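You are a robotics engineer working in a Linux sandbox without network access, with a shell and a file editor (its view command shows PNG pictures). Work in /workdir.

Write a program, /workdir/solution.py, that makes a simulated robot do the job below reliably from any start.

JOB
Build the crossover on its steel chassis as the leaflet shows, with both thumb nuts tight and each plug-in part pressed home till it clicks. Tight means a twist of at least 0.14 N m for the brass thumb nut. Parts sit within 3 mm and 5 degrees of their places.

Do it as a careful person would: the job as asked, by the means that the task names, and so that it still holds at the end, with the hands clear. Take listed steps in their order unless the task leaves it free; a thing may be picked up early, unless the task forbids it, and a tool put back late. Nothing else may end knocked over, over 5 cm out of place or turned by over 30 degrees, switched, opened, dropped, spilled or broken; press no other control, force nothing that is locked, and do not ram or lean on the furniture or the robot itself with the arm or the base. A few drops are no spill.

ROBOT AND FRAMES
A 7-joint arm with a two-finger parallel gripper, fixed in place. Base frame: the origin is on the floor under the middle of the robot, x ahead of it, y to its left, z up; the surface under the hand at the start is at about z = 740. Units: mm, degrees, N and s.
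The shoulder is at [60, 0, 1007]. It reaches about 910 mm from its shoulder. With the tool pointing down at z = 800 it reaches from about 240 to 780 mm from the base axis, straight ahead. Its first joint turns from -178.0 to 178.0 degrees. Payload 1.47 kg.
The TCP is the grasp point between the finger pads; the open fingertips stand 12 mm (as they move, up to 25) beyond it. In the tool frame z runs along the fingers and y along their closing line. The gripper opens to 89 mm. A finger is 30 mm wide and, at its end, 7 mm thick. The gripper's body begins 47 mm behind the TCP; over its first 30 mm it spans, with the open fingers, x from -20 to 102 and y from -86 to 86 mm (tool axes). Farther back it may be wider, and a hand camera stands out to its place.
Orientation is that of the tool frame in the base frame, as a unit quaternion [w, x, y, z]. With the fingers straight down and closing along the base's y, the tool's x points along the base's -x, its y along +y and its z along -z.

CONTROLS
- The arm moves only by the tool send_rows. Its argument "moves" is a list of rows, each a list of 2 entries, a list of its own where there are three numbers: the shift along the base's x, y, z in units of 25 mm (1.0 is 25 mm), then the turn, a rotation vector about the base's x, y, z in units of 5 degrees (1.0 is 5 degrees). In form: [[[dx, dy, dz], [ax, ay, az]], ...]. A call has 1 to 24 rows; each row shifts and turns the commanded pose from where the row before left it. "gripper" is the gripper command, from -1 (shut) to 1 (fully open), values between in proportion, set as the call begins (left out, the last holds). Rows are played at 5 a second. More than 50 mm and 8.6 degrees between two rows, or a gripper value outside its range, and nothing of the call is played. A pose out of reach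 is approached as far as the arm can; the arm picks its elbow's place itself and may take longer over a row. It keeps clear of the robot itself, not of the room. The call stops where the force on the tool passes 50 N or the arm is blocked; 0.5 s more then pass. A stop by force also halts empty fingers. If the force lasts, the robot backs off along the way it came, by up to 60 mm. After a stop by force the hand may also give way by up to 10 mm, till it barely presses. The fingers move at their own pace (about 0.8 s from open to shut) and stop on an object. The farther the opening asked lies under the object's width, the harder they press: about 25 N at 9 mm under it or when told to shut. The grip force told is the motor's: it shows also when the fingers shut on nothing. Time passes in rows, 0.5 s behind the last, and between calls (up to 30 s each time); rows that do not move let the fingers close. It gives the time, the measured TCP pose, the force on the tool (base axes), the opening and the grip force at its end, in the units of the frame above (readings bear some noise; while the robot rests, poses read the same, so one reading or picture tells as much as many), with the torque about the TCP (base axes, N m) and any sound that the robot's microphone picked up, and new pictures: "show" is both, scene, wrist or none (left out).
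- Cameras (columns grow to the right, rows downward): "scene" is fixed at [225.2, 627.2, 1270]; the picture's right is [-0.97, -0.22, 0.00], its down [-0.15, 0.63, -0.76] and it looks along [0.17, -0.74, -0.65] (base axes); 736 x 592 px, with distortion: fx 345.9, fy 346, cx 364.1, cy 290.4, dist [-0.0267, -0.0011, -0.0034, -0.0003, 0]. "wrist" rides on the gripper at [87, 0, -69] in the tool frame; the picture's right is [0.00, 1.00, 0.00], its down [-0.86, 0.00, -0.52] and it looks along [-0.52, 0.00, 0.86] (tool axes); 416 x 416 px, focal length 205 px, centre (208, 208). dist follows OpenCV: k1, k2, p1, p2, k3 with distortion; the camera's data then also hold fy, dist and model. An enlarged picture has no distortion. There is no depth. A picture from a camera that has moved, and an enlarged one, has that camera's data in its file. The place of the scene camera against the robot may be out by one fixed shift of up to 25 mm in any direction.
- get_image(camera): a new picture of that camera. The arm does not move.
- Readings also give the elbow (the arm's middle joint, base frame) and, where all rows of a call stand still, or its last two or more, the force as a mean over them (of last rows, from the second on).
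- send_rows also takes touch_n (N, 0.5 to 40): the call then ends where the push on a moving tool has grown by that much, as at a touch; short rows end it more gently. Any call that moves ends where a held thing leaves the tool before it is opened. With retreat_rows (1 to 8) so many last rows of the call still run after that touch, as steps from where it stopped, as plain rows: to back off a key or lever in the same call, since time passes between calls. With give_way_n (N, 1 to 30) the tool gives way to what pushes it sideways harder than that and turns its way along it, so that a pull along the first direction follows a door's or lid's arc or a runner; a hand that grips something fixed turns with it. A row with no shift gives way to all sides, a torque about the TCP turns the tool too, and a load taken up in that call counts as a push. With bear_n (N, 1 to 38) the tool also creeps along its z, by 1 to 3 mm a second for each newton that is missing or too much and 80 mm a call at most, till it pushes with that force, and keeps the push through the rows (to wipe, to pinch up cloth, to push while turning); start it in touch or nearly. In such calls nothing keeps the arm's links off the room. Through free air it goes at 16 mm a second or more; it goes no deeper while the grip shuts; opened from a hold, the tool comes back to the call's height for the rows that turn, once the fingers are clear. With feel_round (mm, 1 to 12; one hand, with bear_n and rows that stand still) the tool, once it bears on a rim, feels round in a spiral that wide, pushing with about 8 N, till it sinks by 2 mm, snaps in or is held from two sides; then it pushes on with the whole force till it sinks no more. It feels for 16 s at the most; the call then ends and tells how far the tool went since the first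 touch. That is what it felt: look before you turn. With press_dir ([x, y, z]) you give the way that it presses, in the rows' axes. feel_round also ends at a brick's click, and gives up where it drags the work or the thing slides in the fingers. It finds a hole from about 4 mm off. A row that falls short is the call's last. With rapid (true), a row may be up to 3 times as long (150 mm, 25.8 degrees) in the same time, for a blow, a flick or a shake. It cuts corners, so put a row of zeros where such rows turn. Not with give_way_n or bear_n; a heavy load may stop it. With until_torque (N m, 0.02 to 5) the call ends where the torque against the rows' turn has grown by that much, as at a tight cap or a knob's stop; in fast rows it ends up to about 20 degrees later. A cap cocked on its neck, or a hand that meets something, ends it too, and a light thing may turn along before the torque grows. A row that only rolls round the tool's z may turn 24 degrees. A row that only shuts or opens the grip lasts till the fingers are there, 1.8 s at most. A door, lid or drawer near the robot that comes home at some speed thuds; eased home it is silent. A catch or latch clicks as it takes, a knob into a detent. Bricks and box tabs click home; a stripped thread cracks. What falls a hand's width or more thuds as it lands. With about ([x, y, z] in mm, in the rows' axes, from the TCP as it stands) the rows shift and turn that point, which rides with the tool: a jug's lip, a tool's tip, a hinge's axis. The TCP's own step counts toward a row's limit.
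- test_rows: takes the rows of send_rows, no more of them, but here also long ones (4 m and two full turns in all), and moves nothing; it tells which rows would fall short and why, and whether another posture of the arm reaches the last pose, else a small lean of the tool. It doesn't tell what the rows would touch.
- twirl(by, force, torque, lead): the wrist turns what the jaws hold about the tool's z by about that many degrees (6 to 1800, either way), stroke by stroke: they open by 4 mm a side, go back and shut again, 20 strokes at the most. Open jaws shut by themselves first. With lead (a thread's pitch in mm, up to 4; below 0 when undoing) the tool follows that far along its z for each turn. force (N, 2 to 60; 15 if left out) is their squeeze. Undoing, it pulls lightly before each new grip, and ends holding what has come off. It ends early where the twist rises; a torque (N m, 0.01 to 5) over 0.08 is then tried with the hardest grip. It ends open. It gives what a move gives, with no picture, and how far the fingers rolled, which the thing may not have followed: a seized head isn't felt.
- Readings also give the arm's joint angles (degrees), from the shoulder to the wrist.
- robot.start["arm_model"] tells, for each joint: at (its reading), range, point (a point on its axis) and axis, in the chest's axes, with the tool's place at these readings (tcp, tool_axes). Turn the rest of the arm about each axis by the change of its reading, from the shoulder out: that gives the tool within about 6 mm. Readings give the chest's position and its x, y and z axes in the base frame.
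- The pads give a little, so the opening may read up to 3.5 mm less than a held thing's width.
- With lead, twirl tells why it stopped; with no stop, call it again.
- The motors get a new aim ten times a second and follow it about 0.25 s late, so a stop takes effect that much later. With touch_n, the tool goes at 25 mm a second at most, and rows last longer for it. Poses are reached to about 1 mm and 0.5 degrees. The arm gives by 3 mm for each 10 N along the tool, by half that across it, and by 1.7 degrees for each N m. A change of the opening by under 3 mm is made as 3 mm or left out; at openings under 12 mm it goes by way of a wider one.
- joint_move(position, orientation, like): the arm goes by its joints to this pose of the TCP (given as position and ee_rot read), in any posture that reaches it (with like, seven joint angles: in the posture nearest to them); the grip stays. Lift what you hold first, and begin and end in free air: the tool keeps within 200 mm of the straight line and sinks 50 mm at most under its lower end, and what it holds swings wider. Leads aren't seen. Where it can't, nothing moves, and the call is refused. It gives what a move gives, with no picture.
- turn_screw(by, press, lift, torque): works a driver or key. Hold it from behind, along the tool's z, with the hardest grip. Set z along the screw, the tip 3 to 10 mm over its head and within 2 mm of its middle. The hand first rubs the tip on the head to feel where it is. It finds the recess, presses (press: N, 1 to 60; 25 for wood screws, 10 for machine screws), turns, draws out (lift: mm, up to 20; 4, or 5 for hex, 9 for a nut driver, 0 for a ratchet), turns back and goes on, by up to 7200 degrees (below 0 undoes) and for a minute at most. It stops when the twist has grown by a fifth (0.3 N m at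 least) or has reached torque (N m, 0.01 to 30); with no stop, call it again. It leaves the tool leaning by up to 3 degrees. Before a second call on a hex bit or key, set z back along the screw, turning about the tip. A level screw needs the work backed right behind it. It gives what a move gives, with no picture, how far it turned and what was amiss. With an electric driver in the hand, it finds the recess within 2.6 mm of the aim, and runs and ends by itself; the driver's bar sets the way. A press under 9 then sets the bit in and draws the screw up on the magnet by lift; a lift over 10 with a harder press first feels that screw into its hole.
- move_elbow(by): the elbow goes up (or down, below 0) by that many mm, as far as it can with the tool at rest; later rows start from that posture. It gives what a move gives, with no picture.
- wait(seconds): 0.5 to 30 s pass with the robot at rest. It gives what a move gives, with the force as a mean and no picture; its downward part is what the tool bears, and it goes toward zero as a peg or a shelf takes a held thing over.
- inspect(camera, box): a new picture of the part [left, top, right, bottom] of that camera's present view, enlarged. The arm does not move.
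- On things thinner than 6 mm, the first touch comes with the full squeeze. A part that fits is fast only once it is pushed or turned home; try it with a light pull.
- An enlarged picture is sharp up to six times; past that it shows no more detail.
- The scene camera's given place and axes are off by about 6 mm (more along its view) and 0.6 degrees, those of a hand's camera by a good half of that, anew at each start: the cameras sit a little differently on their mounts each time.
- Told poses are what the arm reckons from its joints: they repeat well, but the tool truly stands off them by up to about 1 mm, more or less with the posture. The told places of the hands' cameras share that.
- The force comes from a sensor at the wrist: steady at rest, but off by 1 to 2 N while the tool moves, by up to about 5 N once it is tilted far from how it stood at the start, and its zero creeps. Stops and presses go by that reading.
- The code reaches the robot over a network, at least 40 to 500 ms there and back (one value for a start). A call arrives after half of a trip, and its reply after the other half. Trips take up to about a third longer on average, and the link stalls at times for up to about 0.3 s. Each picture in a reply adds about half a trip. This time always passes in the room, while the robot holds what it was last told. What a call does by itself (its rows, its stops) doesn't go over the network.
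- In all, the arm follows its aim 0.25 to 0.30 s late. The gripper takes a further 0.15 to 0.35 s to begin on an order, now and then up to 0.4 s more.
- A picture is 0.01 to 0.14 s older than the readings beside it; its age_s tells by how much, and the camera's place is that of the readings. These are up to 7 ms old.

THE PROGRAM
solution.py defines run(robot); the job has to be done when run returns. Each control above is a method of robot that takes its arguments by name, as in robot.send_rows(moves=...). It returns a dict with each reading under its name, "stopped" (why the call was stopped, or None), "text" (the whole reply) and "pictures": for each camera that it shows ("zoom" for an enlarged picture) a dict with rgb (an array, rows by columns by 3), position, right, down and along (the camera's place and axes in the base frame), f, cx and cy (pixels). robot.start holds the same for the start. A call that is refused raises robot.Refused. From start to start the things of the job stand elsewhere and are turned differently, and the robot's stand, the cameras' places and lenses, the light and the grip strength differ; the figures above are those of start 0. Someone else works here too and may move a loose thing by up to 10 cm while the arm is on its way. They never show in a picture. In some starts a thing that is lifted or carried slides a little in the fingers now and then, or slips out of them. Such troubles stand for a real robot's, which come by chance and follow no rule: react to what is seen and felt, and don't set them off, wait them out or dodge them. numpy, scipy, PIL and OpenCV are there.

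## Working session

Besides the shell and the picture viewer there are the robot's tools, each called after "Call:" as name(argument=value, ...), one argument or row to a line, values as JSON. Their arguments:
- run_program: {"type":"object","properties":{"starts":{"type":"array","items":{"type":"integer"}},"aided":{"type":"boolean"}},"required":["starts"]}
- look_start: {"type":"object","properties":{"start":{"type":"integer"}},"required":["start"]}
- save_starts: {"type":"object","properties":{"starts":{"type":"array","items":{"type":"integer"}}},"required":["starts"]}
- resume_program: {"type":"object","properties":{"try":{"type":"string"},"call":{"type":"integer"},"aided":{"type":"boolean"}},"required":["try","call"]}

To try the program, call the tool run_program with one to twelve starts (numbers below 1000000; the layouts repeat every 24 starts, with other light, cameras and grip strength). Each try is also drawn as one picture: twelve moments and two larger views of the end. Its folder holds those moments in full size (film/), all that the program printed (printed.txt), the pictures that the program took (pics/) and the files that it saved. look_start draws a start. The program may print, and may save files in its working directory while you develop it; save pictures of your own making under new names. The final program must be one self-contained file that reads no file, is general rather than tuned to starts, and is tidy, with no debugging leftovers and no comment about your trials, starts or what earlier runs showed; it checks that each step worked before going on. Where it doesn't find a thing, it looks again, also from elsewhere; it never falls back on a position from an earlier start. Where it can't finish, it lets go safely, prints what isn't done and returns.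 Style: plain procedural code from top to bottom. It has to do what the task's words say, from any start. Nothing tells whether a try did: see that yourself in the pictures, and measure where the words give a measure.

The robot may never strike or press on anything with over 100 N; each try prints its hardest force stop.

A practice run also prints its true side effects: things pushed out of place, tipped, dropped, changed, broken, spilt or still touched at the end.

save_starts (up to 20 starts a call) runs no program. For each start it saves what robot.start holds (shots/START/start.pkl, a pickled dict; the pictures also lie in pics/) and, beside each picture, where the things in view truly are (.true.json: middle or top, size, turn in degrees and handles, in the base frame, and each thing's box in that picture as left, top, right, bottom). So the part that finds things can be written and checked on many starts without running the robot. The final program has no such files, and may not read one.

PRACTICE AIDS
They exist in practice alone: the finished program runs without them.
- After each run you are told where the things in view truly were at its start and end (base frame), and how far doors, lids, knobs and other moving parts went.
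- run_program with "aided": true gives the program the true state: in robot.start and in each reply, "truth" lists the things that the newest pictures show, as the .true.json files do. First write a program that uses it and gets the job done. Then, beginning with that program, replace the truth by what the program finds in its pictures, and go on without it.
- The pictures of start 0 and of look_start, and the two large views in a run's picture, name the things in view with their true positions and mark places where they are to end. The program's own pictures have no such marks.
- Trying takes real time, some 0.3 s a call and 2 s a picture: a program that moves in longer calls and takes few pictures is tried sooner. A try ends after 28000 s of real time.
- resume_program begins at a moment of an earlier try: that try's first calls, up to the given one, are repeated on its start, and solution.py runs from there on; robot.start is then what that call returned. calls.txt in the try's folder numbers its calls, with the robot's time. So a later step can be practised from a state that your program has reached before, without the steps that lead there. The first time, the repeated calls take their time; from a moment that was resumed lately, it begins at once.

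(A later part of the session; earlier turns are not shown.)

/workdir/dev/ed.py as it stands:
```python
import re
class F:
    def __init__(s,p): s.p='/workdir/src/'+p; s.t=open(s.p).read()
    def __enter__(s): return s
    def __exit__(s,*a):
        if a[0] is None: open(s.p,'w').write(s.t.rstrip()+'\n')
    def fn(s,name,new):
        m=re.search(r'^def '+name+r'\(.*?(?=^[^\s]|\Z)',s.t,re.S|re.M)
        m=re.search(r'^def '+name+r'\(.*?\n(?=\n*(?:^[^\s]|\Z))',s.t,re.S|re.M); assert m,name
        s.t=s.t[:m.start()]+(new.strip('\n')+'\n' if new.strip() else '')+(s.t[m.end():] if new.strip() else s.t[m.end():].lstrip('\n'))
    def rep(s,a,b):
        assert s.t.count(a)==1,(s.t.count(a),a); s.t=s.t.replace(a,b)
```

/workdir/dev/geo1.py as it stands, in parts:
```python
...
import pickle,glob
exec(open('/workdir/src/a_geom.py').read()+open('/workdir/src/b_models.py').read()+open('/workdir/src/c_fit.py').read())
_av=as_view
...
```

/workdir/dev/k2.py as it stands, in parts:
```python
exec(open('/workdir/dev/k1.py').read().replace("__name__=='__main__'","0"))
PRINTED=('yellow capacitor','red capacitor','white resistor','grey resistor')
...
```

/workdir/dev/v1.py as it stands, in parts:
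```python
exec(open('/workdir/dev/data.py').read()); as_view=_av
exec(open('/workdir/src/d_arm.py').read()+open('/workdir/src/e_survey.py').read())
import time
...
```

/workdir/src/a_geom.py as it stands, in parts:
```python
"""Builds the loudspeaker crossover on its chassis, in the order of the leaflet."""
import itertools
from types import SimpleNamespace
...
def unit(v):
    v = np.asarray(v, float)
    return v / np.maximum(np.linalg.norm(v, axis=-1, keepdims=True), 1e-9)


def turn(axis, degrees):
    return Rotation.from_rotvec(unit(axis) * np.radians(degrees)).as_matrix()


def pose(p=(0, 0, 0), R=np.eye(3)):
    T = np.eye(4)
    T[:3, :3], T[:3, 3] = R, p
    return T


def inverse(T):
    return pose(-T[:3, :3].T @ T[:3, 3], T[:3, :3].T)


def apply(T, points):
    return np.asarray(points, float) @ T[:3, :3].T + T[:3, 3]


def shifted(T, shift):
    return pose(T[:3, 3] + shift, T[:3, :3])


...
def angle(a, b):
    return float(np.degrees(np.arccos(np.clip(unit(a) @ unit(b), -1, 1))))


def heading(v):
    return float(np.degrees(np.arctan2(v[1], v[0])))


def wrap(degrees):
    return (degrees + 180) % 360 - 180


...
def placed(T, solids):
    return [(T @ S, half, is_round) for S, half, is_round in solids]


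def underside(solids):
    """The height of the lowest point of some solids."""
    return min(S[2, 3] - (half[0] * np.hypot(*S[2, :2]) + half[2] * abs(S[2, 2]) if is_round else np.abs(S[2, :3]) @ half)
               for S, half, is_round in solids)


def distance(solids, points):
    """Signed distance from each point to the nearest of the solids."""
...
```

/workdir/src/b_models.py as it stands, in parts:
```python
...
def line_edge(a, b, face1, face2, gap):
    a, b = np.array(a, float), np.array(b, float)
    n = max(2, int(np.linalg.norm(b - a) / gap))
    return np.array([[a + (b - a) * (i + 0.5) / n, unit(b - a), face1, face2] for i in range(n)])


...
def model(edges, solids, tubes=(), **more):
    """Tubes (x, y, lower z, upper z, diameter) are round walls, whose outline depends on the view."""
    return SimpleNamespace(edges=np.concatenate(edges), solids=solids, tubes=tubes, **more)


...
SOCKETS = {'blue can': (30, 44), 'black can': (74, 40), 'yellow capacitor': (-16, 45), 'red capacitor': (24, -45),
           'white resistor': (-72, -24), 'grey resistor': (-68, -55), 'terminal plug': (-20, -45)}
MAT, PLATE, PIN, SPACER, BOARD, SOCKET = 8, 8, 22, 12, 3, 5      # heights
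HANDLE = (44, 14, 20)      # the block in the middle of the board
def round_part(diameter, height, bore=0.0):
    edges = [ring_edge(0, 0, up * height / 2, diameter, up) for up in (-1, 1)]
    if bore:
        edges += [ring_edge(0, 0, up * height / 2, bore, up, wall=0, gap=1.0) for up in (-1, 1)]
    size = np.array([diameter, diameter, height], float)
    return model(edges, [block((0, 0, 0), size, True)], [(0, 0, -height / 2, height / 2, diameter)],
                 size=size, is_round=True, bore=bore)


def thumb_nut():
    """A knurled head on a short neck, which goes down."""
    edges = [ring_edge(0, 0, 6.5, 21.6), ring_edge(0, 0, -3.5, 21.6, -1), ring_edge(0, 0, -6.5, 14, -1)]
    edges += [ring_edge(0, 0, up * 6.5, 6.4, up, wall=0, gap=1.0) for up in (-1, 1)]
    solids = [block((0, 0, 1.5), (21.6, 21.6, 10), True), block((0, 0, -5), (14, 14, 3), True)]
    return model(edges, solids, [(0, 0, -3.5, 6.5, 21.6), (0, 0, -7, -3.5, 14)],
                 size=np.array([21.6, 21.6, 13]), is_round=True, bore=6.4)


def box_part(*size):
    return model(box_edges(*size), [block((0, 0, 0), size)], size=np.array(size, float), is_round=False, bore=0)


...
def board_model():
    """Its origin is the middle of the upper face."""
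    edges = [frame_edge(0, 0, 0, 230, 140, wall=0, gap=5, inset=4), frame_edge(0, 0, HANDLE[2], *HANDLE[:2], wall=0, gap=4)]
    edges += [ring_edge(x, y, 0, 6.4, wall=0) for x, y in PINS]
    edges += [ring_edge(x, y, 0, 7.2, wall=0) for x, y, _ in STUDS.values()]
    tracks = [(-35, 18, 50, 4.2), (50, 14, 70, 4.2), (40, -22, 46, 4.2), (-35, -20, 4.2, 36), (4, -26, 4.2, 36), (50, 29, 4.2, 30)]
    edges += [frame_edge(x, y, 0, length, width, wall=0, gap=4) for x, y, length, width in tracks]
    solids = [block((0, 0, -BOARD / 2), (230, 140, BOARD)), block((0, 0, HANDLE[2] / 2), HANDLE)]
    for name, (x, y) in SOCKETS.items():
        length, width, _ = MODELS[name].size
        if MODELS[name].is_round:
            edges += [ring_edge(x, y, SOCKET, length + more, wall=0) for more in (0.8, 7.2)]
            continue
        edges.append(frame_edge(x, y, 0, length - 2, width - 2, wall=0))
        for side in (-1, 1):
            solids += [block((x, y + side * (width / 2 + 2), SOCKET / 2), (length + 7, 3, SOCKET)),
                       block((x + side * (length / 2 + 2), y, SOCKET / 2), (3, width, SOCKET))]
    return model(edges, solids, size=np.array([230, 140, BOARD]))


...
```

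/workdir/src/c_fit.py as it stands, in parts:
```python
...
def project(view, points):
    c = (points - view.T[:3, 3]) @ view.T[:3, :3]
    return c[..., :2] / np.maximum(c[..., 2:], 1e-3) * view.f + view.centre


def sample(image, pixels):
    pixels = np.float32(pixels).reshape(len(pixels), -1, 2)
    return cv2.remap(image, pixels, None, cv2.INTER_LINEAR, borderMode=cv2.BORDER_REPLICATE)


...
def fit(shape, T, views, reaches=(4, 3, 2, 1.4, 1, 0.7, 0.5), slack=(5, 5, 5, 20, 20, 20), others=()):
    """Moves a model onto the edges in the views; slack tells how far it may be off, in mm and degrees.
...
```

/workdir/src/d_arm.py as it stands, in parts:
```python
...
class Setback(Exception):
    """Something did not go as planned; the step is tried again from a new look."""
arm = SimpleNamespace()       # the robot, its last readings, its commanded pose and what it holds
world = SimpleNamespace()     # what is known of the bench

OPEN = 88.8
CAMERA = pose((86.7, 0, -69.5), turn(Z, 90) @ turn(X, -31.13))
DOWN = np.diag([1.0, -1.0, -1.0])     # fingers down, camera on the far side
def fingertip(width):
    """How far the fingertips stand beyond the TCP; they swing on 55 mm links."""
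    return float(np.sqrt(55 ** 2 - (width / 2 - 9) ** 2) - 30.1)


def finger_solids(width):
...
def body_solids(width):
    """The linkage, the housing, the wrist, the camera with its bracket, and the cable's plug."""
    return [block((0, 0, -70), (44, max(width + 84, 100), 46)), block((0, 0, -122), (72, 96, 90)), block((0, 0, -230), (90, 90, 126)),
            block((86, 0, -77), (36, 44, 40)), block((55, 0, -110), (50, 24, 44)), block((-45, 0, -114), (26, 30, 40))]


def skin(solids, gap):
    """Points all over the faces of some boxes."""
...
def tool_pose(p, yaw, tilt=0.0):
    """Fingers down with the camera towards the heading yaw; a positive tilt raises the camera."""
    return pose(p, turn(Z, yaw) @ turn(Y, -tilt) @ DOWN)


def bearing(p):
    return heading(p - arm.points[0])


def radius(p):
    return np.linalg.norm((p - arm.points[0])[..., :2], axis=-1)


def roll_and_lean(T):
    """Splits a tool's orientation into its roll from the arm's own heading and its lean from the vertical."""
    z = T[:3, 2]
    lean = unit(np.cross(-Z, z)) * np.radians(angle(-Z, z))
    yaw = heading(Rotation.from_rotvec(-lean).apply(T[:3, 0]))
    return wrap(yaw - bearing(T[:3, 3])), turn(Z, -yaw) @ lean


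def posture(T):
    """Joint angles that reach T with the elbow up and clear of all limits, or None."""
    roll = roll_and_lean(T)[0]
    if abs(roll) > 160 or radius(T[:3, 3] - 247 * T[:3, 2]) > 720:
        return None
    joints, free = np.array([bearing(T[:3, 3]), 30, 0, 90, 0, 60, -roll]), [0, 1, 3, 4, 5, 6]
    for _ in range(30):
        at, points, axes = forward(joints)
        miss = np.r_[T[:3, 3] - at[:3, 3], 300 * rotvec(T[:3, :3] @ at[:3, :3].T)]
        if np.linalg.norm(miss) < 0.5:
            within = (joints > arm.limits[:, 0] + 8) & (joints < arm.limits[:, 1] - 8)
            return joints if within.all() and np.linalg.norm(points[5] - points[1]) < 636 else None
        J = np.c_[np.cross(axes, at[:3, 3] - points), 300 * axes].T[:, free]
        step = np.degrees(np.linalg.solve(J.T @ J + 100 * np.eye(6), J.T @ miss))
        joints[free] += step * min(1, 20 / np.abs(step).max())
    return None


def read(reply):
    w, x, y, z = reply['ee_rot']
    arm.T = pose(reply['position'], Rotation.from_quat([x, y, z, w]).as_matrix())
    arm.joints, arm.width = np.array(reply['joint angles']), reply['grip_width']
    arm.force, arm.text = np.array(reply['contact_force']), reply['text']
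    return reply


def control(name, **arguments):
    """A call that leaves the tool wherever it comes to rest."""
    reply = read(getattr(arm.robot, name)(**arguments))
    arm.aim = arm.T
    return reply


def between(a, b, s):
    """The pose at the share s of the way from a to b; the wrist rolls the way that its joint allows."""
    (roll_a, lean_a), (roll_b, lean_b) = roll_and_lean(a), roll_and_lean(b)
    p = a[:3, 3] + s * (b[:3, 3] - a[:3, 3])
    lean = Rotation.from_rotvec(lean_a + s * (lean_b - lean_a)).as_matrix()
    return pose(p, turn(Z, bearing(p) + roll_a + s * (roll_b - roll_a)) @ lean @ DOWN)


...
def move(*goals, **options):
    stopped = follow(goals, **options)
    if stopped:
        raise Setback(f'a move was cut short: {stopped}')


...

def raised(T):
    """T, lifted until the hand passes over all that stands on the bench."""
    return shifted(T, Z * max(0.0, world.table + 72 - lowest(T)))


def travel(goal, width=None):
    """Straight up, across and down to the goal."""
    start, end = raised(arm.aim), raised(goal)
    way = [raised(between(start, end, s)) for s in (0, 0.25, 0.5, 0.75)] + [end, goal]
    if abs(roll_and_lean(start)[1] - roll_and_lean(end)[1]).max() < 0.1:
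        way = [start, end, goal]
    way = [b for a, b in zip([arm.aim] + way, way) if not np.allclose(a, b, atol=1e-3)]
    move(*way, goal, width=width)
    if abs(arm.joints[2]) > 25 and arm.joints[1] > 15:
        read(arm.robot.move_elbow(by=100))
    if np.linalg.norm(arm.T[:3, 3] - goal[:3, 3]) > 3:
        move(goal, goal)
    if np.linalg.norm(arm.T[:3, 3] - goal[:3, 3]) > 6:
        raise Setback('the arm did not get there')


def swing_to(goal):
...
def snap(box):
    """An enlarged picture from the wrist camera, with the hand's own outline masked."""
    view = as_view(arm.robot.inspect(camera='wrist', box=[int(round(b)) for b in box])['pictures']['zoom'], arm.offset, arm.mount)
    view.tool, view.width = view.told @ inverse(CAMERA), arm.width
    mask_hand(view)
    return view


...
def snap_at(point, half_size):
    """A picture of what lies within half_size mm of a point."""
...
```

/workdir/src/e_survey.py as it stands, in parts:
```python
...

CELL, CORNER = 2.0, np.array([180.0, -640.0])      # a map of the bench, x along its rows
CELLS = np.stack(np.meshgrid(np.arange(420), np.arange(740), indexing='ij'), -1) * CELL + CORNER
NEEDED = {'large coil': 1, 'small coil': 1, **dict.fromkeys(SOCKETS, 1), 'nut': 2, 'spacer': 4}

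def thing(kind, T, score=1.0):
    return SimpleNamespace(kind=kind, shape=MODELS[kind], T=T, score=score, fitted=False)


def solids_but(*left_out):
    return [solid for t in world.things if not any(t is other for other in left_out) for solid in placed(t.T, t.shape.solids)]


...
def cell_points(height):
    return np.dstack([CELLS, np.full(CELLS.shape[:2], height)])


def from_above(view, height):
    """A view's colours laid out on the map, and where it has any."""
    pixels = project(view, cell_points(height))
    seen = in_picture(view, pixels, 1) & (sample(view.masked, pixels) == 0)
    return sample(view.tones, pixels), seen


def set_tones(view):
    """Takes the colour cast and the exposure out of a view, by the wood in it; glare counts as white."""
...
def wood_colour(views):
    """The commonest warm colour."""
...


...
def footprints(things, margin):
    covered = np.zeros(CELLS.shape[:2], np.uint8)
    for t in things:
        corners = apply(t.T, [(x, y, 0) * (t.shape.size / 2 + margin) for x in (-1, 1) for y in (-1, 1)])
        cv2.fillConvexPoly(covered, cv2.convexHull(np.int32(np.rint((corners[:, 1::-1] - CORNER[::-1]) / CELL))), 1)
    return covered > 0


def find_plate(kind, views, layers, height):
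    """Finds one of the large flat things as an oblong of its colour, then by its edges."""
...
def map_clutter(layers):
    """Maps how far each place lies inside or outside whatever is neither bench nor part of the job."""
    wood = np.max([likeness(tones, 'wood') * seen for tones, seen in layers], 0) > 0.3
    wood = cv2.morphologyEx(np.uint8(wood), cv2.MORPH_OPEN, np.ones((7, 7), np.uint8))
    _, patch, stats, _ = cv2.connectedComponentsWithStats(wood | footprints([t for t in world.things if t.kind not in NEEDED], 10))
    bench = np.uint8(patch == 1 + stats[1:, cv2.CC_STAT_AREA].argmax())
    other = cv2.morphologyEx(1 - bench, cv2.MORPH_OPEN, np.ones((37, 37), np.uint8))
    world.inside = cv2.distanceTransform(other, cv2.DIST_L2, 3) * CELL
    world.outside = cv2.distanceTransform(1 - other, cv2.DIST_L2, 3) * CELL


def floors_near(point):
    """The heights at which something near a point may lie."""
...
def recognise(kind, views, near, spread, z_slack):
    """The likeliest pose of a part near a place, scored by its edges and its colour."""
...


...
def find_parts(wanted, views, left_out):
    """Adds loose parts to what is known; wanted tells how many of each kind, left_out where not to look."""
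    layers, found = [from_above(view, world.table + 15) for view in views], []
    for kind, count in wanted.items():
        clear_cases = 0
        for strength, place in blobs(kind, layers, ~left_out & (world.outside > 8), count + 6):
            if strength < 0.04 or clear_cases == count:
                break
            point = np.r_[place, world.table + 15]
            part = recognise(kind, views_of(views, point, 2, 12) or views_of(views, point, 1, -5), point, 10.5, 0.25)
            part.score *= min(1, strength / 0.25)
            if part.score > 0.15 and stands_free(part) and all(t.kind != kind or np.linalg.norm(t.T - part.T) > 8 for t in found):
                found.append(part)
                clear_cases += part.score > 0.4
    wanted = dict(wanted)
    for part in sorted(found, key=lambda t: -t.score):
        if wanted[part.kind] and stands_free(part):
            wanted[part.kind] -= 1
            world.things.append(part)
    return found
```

```bash
cd /workdir && export OMP_NUM_THREADS=1 OPENBLAS_NUM_THREADS=1 && cat > /tmp/e.py <<'EOF'
import sys; sys.path.insert(0,'/workdir/dev')
from ed import F
with F('b_models.py') as f:
    f.rep('''    """Tubes (x, y, lower z, upper z, diameter) are round walls, whose outline depends on the view."""
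''','''    """Tubes (x, y, lower z, upper z, diameter) are round walls, whose outline depends on the view.
    A thing that is picked up has a grip: the one of its solids that the fingers close on."""
''')
    f.rep('''                 size=size, is_round=True, bore=bore)''','''                 size=size, is_round=True, grip=0)''')
    f.rep("is_round=True, bore=6.4)","is_round=True, grip=0)")
    f.rep("is_round=False, bore=0)","is_round=False, grip=0)")
    f.rep("size=np.array([230, 140, BOARD]))","size=np.array([230, 140, BOARD]), is_round=False, grip=1)")
    f.rep("MAT, PLATE, PIN","PRINTED = ('yellow capacitor', 'red capacitor', 'white resistor', 'grey resistor')\nMAT, PLATE, PIN")
with F('d_arm.py') as f:
    f.rep("""            return joints if within.all() and np.linalg.norm(points[5] - points[1]) < 636 else None""",
"""            wrist_free = np.linalg.norm(points[5] - points[1]) < 636 and points[5, 2] > world.table + 105
            return joints if within.all() and wrist_free else None""")
    f.fn('lowest','''
@functools.lru_cache(maxsize=None)
def hand_skin(width):
    """Points all over the hand, and the room that each wants beyond what the fingertips need."""
    solids = finger_solids(width) + body_solids(width)
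    gaps = [3.5, 5, 8] * 2 + [9] * (len(solids) - 6)
    points = [skin([solid], gap) for solid, gap in zip(solids, gaps)]
    return np.concatenate(points), np.concatenate([np.full(len(p), 0.7 * (gap - 3.5)) for p, gap in zip(points, gaps)])


def clearance(T, width, solids):
    """How near the hand comes to the bench and to some solids."""
    points, slack = hand_skin(round(width))
    points = apply(T, points)
    low = points[:, 2] < max(world.table + 75, points[:, 2].min() + 1)
    return (np.minimum(distance(solids, points[low]), points[low, 2] - world.table) - slack[low]).min()


def on_map(image, points):
    return sample(image, ((points[..., :2] - CORNER) / CELL)[..., ::-1].reshape(-1, 1, 2))[:, 0].reshape(points.shape[:-1])


def clutter_depths(points):
    """How deep points lie in the clutter round the work, sideways and from above; it may rise steeply."""
    inside = on_map(world.clutter, points) + 4
    return inside, world.table + np.clip(52 + 1.5 * inside, 0, 195) - points[:, 2]


def intrusion(T, width):
    return max(0.0, np.minimum(*clutter_depths(apply(T, hand_skin(round(width))[0][::5]))).max())
''')
    f.fn('raised','''
def raised(T):
    """T, lifted until the hand, with what it holds, passes over all that stands on the bench."""
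    points = hand_skin(40)[0][::5]
    if arm.held:
        points = np.r_[points, apply(arm.hold, arm.held.shape.edges[:, 0])]
    points = apply(T, points)
    inside, under = clutter_depths(points)
    return shifted(T, Z * max(0.0, world.table + 72 - points[:, 2].min(), (under * (inside > -20)).max()))
''')
    f.fn('travel','''
def travel(goal, width=None):
    """Straight up, across and down to the goal."""
    start, end = raised(arm.aim), raised(goal)
    way = [raised(between(start, end, s)) for s in (0, 0.25, 0.5, 0.75)] + [end, goal]
    if all(np.allclose(T, between(start, end, s), atol=3) for T, s in zip(way, (0, 0.25, 0.5, 0.75))):
        way = [start, end, goal]
    way = [b for a, b in zip([arm.aim] + way, way) if not np.allclose(a, b, atol=1e-3)]
    move(*way, goal, width=width)
    if abs(arm.joints[2]) > 25 and arm.joints[1] > 15:
        read(arm.robot.move_elbow(by=100))
    if np.linalg.norm(arm.T[:3, 3] - goal[:3, 3]) > 3:
        move(goal, goal)
    if np.linalg.norm(arm.T[:3, 3] - goal[:3, 3]) > 6:
        raise Setback('the arm did not get there')
''')
    f.rep("OPEN = 88.8\n","CELL, CORNER = 2.0, np.array([180.0, -640.0])      # maps of the bench, x along their rows\nCELLS = np.stack(np.meshgrid(np.arange(420), np.arange(740), indexing='ij'), -1) * CELL + CORNER\nOPEN = 88.8\n")
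    f.rep("    arm.aim = arm.T\n    told =","    arm.aim = arm.T\n    world.table, world.things, world.clutter = 740.0, [], np.full(CELLS.shape[:2], -999, np.float32)\n    told =")
with F('a_geom.py') as f:
    f.rep("import itertools","import functools\nimport itertools")
with F('e_survey.py') as f:
    f.rep("""CELL, CORNER = 2.0, np.array([180.0, -640.0])      # a map of the bench, x along its rows
CELLS = np.stack(np.meshgrid(np.arange(420), np.arange(740), indexing='ij'), -1) * CELL + CORNER
""","")
    f.fn('on_map','')
    f.rep("""    world.inside = cv2.distanceTransform(other, cv2.DIST_L2, 3) * CELL
    world.outside = cv2.distanceTransform(1 - other, cv2.DIST_L2, 3) * CELL""",
"""    world.clutter = (cv2.distanceTransform(other, cv2.DIST_L2, 3) - cv2.distanceTransform(1 - other, cv2.DIST_L2, 3)) * CELL""")
    f.rep("how far each place lies inside or outside whatever","how far each place lies inside (above 0) or outside whatever")
    f.rep("(world.outside > 8)","(world.clutter < -8)")
    f.rep("score=score, fitted=False)","score=score, fitted=False, sure=False)")
    f.rep("[(x, y, 0) * (t.shape.size / 2 + margin) for x in (-1, 1) for y in (-1, 1)]","np.array(list(itertools.product((-1, 1), repeat=3))) * (t.shape.size / 2 + margin)")
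    f.rep("def solids_but(","def forget(part):\n    world.things = [t for t in world.things if t is not part]\n\n\ndef solids_but(")
EOF
python3 /tmp/e.py
cat > src/f_look.py <<'EOF'

# ---------------------------------------------------------------- looking

STATIONS = ([(545 + 45 * (abs(y) < 300), y, 25) for y in range(-270, 451, 180)]
            + [(460, y, 5) for y in range(540, -361, -180)])      # x, y and tilt of the hand


def station(x, y, tilt):
    return tool_pose((x, y, world.table + 270), 0, tilt)


def calibrate_camera():
    """Finds how the camera sits on its mount, from the outlines of the open fingers against the bench."""
    lines = [((-11, 45, 11), (11, 45, 11)), ((-15, 45, 7), (-15, 45, -22)), ((15, 46, 11), (15, 50, 11)), ((15, 52.1, 8), (15, 52.1, -4))]
    fingers = model([line_edge(*np.multiply(line, (1, side, 1)), X, X, 0.7) for line in lines for side in (-1, 1)], [])
    views = []
    for x, y, tilt in STATIONS[2::-1]:
        travel(station(x, y, tilt), OPEN)
        for side in (-1, 1):
            views.append(snap_at(apply(arm.T, (0, 45 * side, 0)), 42))
            views[-1].T, views[-1].masked = CAMERA, views[-1].masked * 0
    guesses = [(0, 0, 0), (0, 0, 3), (0, 0, -3), (2, 0, 0), (-2, 0, 0), (3, 0, -5), (-3, 0, 5)]
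    fits = [fit(fingers, pose(guess), views, (3, 2, 1.5, 1, 1, 0.7, 0.7, 0.5), (5, 5, 5, 0.03, 0.03, 0.03)) for guess in guesses]
    T, support = max(fits, key=lambda f: f[1])
    arm.mount = inverse(T @ CAMERA) @ CAMERA
    return support


def tour(stations):
    views = []
    for x, y, tilt in stations:
        travel(station(x, y, tilt), OPEN)
        views.append(snap((88, 0, 328, 240)))
    return views


def toned(views):
    for view in views:
        set_tones(view)
    return views


def missing():
    """How many parts of each kind have not been found."""
    counts = {kind: count - sum(t.kind == kind for t in world.things) for kind, count in NEEDED.items()}
    return {kind: count for kind, count in counts.items() if count}


def survey():
    """Looks over the whole bench and finds all that is in view."""
    views = tour(STATIONS)
    world.wood, world.things = wood_colour(views), []
    layers = [from_above(view, world.table + 10) for view in toned(views)]
    for kind, height in (('board', 20), ('chassis', PLATE), ('parts mat', MAT), ('board rest', MAT)):
        world.things.append(find_plate(kind, views, layers, world.table + height))
    world.board, world.chassis = world.things[:2]
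    map_clutter(layers)
    find_parts(missing(), views, footprints([world.board], -4))


def look_round(point, reach):
    """Looks for the missing parts within reach of a point."""
    x = np.clip(point[0] - 40, 430, 560)
    views = toned(tour([(x, np.clip(point[1], -330, 480) + side * 70, np.clip((point[0] - 480) / 10, 0, 25)) for side in (-1, 1)]))
    find_parts(missing(), views, np.linalg.norm(CELLS - point[:2], axis=2) > reach)


def compass(length, count=8):
    return [turn(Z, a) @ X * length for a in np.arange(count) * 360 / count]


def look_at(point, sides, half_size, height=150):
    """A picture of a point from above, with the camera off to whichever of the sides is easiest."""
    choices, now = [], roll_and_lean(arm.aim)[0]
    for side, roll, tilt in itertools.product(sides, (now, *range(-140, 141, 20)), (0, 15, 30, 45)):
        eye = point + side + height * Z
        T = tool_pose(eye, bearing(eye) + roll, tilt) @ pose(-CAMERA[:3, 3])
        u, v, depth = apply(inverse(T @ CAMERA), point)
        if abs(u) < 0.7 * depth and -0.7 * depth < v < 0.12 * depth:
            high = raised(T)
            cost = abs(roll - now) + 0.3 * abs(roll) + 2 * tilt + 3 * (high - T)[2, 3] + 0.2 * np.linalg.norm((T - arm.aim)[:3, 3])
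            choices.append((cost, high))
    for _, T in sorted(choices, key=lambda choice: choice[0]):
        if posture(T) is not None:
            travel(T, OPEN)
            return toned([snap_at(point, half_size)])[0]
    raise Setback('there is no place to look from')


def look_twice(point, sides, half_size, height=150):
    first = look_at(point, sides, half_size, height)
    others = [side for side in compass(55, 12) if np.linalg.norm((point + side - first.T[:3, 3])[:2]) > 100]
    return [first, look_at(point, others or compass(55), half_size, height)]


def facing(part, view, normal):
    """How squarely a view sees the face of a part that has this normal."""
    return float(unit(apply(inverse(part.T), view.T[:3, 3]) - normal * part.shape.size / 2) @ normal)


def face_colours(part, view, points):
    return np.log(sample(view.rgb, project(view, apply(part.T, points))) + 12.0)


def top_evidence(part, view):
    """Above 0 where a view shows that a part's z points to its top, below 0 where to its bottom.
    The print on a box sits nearer its top; a can's top bears a disc, and the plug's two screws."""
    length, width, height = part.shape.size
    if part.kind in PRINTED:
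        side = max(Y, -Y, key=lambda normal: facing(part, view, normal))
        rows = np.linspace(-height / 2 + 2, height / 2 - 2, 24)
        grid = [[(x, side[1] * width / 2, z) for x in np.arange(-length / 2 + 3, length / 2 - 3, 0.4)] for z in rows]
        ink = np.linalg.norm(np.diff(face_colours(part, view, grid), axis=1), axis=2).mean(1)
        plain = np.percentile(ink, 20) + 1e-3
        ink = np.maximum(ink - 1.3 * plain, 0)
        return np.clip(ink @ rows / (ink.sum() + 3 * plain) / 1.5, -1, 1) * np.clip(4 * facing(part, view, side) - 0.8, 0, 1)
    end, ring = max(Z, -Z, key=lambda normal: facing(part, view, normal)), np.array(compass(1, 12))
    if part.shape.is_round:
        marks, plain = ring * 0.17 * length, ring * 0.39 * length
    else:
        marks, plain = np.r_[ring - 5.5 * X, ring + 5.5 * X], np.r_[ring - 5 * Y, ring + 5 * Y, ring]
    marks, plain = (np.median(face_colours(part, view, points + end * height / 2)[:, 0], 0) for points in (marks, plain))
    marked = np.clip((np.linalg.norm(marks - plain) - 0.28) / 0.14, -1, 1)
    return end[2] * marked * np.clip(5 * facing(part, view, end) - 1.2, 0, 1)


def telling_sides(part):
    """From where to look at a part so as to tell its top from its bottom."""
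    normal = part.T[:3, 1 if part.kind in PRINTED else 2]
    if part.kind not in SOCKETS or part.sure or abs(normal[2]) > 0.7:
        return compass(65)
    return [turn(Z, by) @ unit(normal * (1, 1, 0)) * 100 for by in (-20, 0, 20, 160, 180, 200)]


def find_top(part, views):
    """Turns a part's pose so that its z points to its top; a spacer or coil may go either way up."""
    evidence = part.T[2, 2] if part.kind != 'nut' else 1
    if part.kind in SOCKETS:
        evidence = sum(top_evidence(part, view) for view in views) + part.sure * part.T[2, 2] * (abs(part.T[2, 2]) > 0.9)
        for _ in range(2):
            if abs(evidence) < 0.7:
                part.sure = False
                sides = [side for side in telling_sides(part) if np.linalg.norm((part.T[:3, 3] + side - views[-1].T[:3, 3])[:2]) > 60]
                views = views + [look_at(part.T[:3, 3], sides, 50, 135)]
                evidence += top_evidence(part, views[-1])
    if evidence < 0:
        part.T = part.T @ pose(R=turn(X, 180))


def rested(part):
    """A part's pose, set exactly on the bench or mat where it lies."""
    gaps = np.array(floors_near(part.T[:3, 3])) - underside(placed(part.T, part.shape.solids))
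    gap = gaps[np.abs(gaps).argmin()]
    return shifted(part.T, Z * gap * (abs(gap) < 2.5))


def examine(part):
    """Measures a loose part, and those next to it, from close by. A part that isn't there is forgotten."""
    point = part.T[:3, 3]
    views = look_twice(point, telling_sides(part), 62)
    for other in [t for t in world.things if t.kind in NEEDED and not t.fitted and np.linalg.norm(t.T[:3, 3] - point) < 55]:
        seen = recognise(other.kind, views, other.T[:3, 3], 13.5, 1.0)
        if seen.score > (0.13 if other is part else 0.3):
            other.T, other.score = rested(seen), seen.score
        elif other is part:
            forget(part)
    if not any(t is part for t in world.things):
        raise Setback(f'the {part.kind} is not where it was')
    find_top(part, views)


def place_plate(plate, T):
    """Takes a new pose of the chassis or the board; all that is fitted to the chassis goes along."""
    change = T @ inverse(plate.T)
    for t in world.things:
        if t is plate or (t.fitted and (plate.fitted or plate is world.chassis)):
            t.T = change @ t.T


def sight(plate, far=4):
    """Measures the chassis or the board from two sides, where it may be off by far mm."""
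    views = look_twice(plate.T[:3, 3], compass(60), 160, 190)
    slack = (9, 9, 3, 0.05, 0.05, 9) if plate is world.chassis or plate.fitted else (9, 9, 5, 5, 5, 9)
    T, plate.score = fit(plate.shape, plate.T, views, (far, far, 0.6 * far + 1, 3, 2, 1.4, 1, 0.8, 0.8), slack, solids_but(plate))
    if plate.score < 0.2:
        raise Setback(f'the {plate.kind} is not where it was')
    place_plate(plate, T)
EOF
cat > src/g_plan.py <<'EOF'

# ---------------------------------------------------------------- choosing grips and places

TILTS = (-33, -25, -17, -9, 0, 10, 20, 30, 45, 62)      # of the hand; above 0 the camera goes up
APPROACH = pose((0, 0, -45))


def closings(part):
    """The directions in which the fingers may close on a part, with its width and the points that the pads meet."""
    S, half, is_round = part.shape.solids[part.shape.grip]
    up = part.T[2, :3]
    ways = [turn(Z, heading(np.cross(Z, up)) + a) @ X for a in range(0, 360, 15)] if is_round else [X, -X, Y, -Y]
    for way in (w for w in ways + [Z, -Z] if abs(w @ up) < 0.45):
        span = (half - 0.5) * (1 - np.abs(way) if not is_round else (0.6, 0.6, 0) if way[2] else Z)
        points = np.array(list(itertools.product(*(np.linspace(-s, s, 9 if s else 1) for s in span))))
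        yield way, extent(2 * half, is_round, way), points


def extent(size, is_round, way):
    return size[2 * (abs(way[2]) > 0.9)] if is_round else np.abs(way) @ size


def outcomes(part, R, lean):
    """How a part that is taken with the hand turned as R can be set down; at the tilt lean it would
    stand as it does. Gives for each way the handlings still to come, the tilt, and how far the part has to topple."""
    shape, held = part.shape, R.T @ part.T[:3, :3]
    for face in wrap(lean + np.array([0, 90, -90] if part.kind != 'board' else [0])):
        up, tilt = turn(Y, -face) @ -Z @ held, np.clip(face, TILTS[0], TILTS[-1])
        tipping = np.degrees(np.arctan2(extent(shape.size, shape.is_round, np.cross(up, held[1])), extent(shape.size, shape.is_round, up)))
        if abs(face - tilt) < 0.6 * tipping:
            yield 2 - round(up[2]) + 0.3 * (tipping < 26), tilt, abs(face - tilt)


def ways_to_take(part, spare):
    """All the grips on a part, each with a cost by its bite and by the work that it leaves.
    A grip that takes the part straight to its seat keeps the fingertips spare mm above the part's underside."""
    shape, turned, plans = part.shape, part.T[:3, :3], []
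    S = shape.solids[shape.grip][0]
    middle, floor = apply(part.T, S[:3, 3]), underside(placed(part.T, shape.solids))
    aside, deep = (a.ravel() for a in np.meshgrid(np.arange(-16, 17, 4), np.arange(-20, 21, 1.0)))
    for way, width, points in closings(part):
        y = turned @ way
        z = unit(y[2] * y - Z)
        up = turned[:, 2] if not way[2] else -z if shape.is_round else max([*turned.T, *-turned.T], key=lambda axis: axis[2])
        square = np.degrees(np.arctan2(-up @ np.cross(y, z), -up @ z))
        level = angle(turned[:, 2], Z) < 7 and (shape.is_round or abs(way[1]) > 0.9)
        for tilt in [square] * level + list(TILTS):
            R = np.c_[np.cross(y, z), y, z] @ turn(Y, tilt)
            q = points @ turned.T @ R
            depths = np.minimum(deep[:, None] - q[:, 2], 15 - np.abs(aside[:, None] - q[:, 0]))
            bite, covered = depths.max(1), depths > 0.5
            lever = np.linalg.norm(covered @ q, axis=1) / np.maximum(covered.sum(1), 1)
            over = middle[2] + R[2, 0] * aside + R[2, 2] * deep - 15 * abs(R[2, 0]) - (width / 2 + 12) * abs(R[2, 1]) - floor
            cost = 10 / np.clip(bite, 1, 9) + 2 * (1 - covered.mean(1)) + 0.08 * lever + 0.025 * abs(tilt)
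            for steps, lean, topple in [(0, 0, 0)] if tilt is square else outcomes(part, R, tilt - square):
                down = tool_pose((0, 0, 0), 0, lean)[:3, :3]
                under = underside(placed(pose(R=down @ R.T @ turned) @ inverse(S), shape.solids))
                left = down[2, 0] * aside + down[2, 2] * deep - 15 * abs(down[2, 0]) - under
                total = cost + 12 * steps + 0.12 * topple + np.abs(aside) * (0.03 if steps else 0.5) + np.maximum(2.5 - left, 0)
                good = (bite >= 2.5) & (over > 1.2) & (left > (1.2 if steps else spare)) & (deep - q[:, 2].min() < 33)
                for i in np.flatnonzero(good & ((aside == 0) | (steps > 0) | (part.kind != 'nut'))):
                    T = pose(middle + R @ (aside[i], 0, deep[i] - fingertip(width)), R)
                    plans.append(SimpleNamespace(cost=total[i], T=T, width=width, direct=not steps, lean=lean))
    return sorted(plans, key=lambda plan: plan.cost)


def nearby(point, reach, *left_out):
    return [solid for solid in solids_but(*left_out) if distance([solid], point[None])[0] < reach]


def reachable(T):
    return all(posture(at) is not None for at in (T, raised(T)))


def choose_grip(part, seat):
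    """The best way to take a part: straight to its seat if that can be done, else to a better place."""
    solids, best, usable = nearby(part.T[:3, 3], 170), None, {}
    for plan in ways_to_take(part, seat.spare if seat else 99):
        if best and plan.cost > best.cost:
            break
        key = (plan.direct, *plan.T[:3, :3].round(2).ravel())
        if key not in usable:
            usable[key] = reachable(plan.T) and (not plan.direct or at_seat(part, inverse(plan.T) @ part.T, plan.width, seat) is not None)
        for gap in (10, 6) if usable[key] else ():
            opening = plan.width + gap
            room = clearance(plan.T @ pose(Z * (fingertip(plan.width) - fingertip(opening))), opening, solids)
            if room > 0.8 and clearance(plan.T @ APPROACH, opening, solids) > 2:
                failed = sum(np.allclose(plan.T, T, atol=12) and angle(plan.T[:3, 0], T[:3, 0]) < 25 for T in world.failed_grips)
                cost = plan.cost + 2 * max(2.5 - room, 0) + (gap < 10) + intrusion(plan.T, opening) + 5 * failed
                cost += 0.01 * abs(roll_and_lean(plan.T)[0])
                if not best or cost < best.cost:
                    best = SimpleNamespace(**{**vars(plan), 'cost': cost, 'opening': opening})
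                if room > 2.5:
                    break
    if not best:
        raise Setback(f'the {part.kind} cannot be gripped where it lies')
    return best


def at_seat(part, hold, width, seat):
    """How to turn a part on its seat so that the hand has room there, or None."""
    spins = (0,) if part.kind == 'board' else range(0, 360, 15 if part.shape.is_round else 180)
    solids, choices = nearby(apply(seat.plate.T, seat.place), 170, part), []
    for spin in spins:
        T = seat.plate.T @ pose(seat.place, turn(Z, spin)) @ inverse(hold)
        room = clearance(T, width + 8, solids)
        if room > 0.5:
            outside = np.linalg.norm((T @ CAMERA - seat.plate.T)[:2, 3]) * (part.kind != 'nut')
            choices.append((2 * max(4 - room, 0) + 0.02 * abs(roll_and_lean(T)[0]) + 0.02 * outside, spin, T))
    return next((spin for _, spin, T in sorted(choices, key=lambda choice: choice[0]) if reachable(T)), None)


def free_place(lean):
    """A pose of the hand, tilted by lean, that sets the held part down on bare bench with room all round."""
    part, choices = arm.held, []
    taken = (world.clutter > 0) | footprints([t for t in world.things if t is not part or t.kind == 'board'], 0)
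    room = (cv2.distanceTransform(np.uint8(~taken), cv2.DIST_L2, 3) - cv2.distanceTransform(np.uint8(taken), cv2.DIST_L2, 3)) * CELL
    places = cell_points(world.table)[::7, ::7][room[::7, ::7] > 20]
    places = places[(radius(places) > 310) & (radius(places) < 640)]
    bearings, edges = np.array([bearing(place) for place in places]), part.shape.edges[:, 0]
    for yaw in range(0, 360, 15):
        T = tool_pose((0, 0, 0), yaw, lean)
        T = shifted(T, -(T @ arm.hold)[:3, 3] * (1, 1, 0) - Z * underside(placed(T @ arm.hold, part.shape.solids)))
        rim = cv2.convexHull(np.float32(apply(T @ arm.hold, edges)[:, :2]))[:, 0]
        rim = np.concatenate([np.linspace(a, b, 2 + int(np.linalg.norm(b - a) / 15)) for a, b in zip(rim, np.roll(rim, 1, 0))])
        rim = rim[::max(1, len(rim) // 40)]
        free = np.min([on_map(room, places[:, :2] + offset) for offset in rim], 0)
        top = (T @ arm.hold)[:3, 2]
        cost = (200 / np.maximum(free + 10, 1) - 0.5 * np.minimum(free, 0) + 0.01 * np.abs(radius(places) - 480)
                + 0.003 * np.linalg.norm(places - arm.T[:3, 3], axis=1) + 0.005 * np.abs(wrap(yaw - bearings))
                + 0.05 * np.maximum(np.abs(wrap(heading(top) - bearings)) - 70, 0) * (abs(top[2]) < 0.5))
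        choices += [(cost[i], shifted(T, places[i])) for i in np.argsort(cost)[:150]]
    best = (np.inf, None)
    for cost, T in sorted(choices, key=lambda choice: choice[0]):
        if cost > best[0]:
            break
        cost += 0.2 * intrusion(T, arm.width)
        if cost < best[0] and reachable(T) and clearance(T, arm.width + 14, nearby(T[:3, 3], 320, part)) > 0.3:
            best = (cost, T)
    if best[1] is None:
        raise Setback(f'there is no room to set the {part.kind} down')
    return best[1]
EOF
```

```text
(no output)
```

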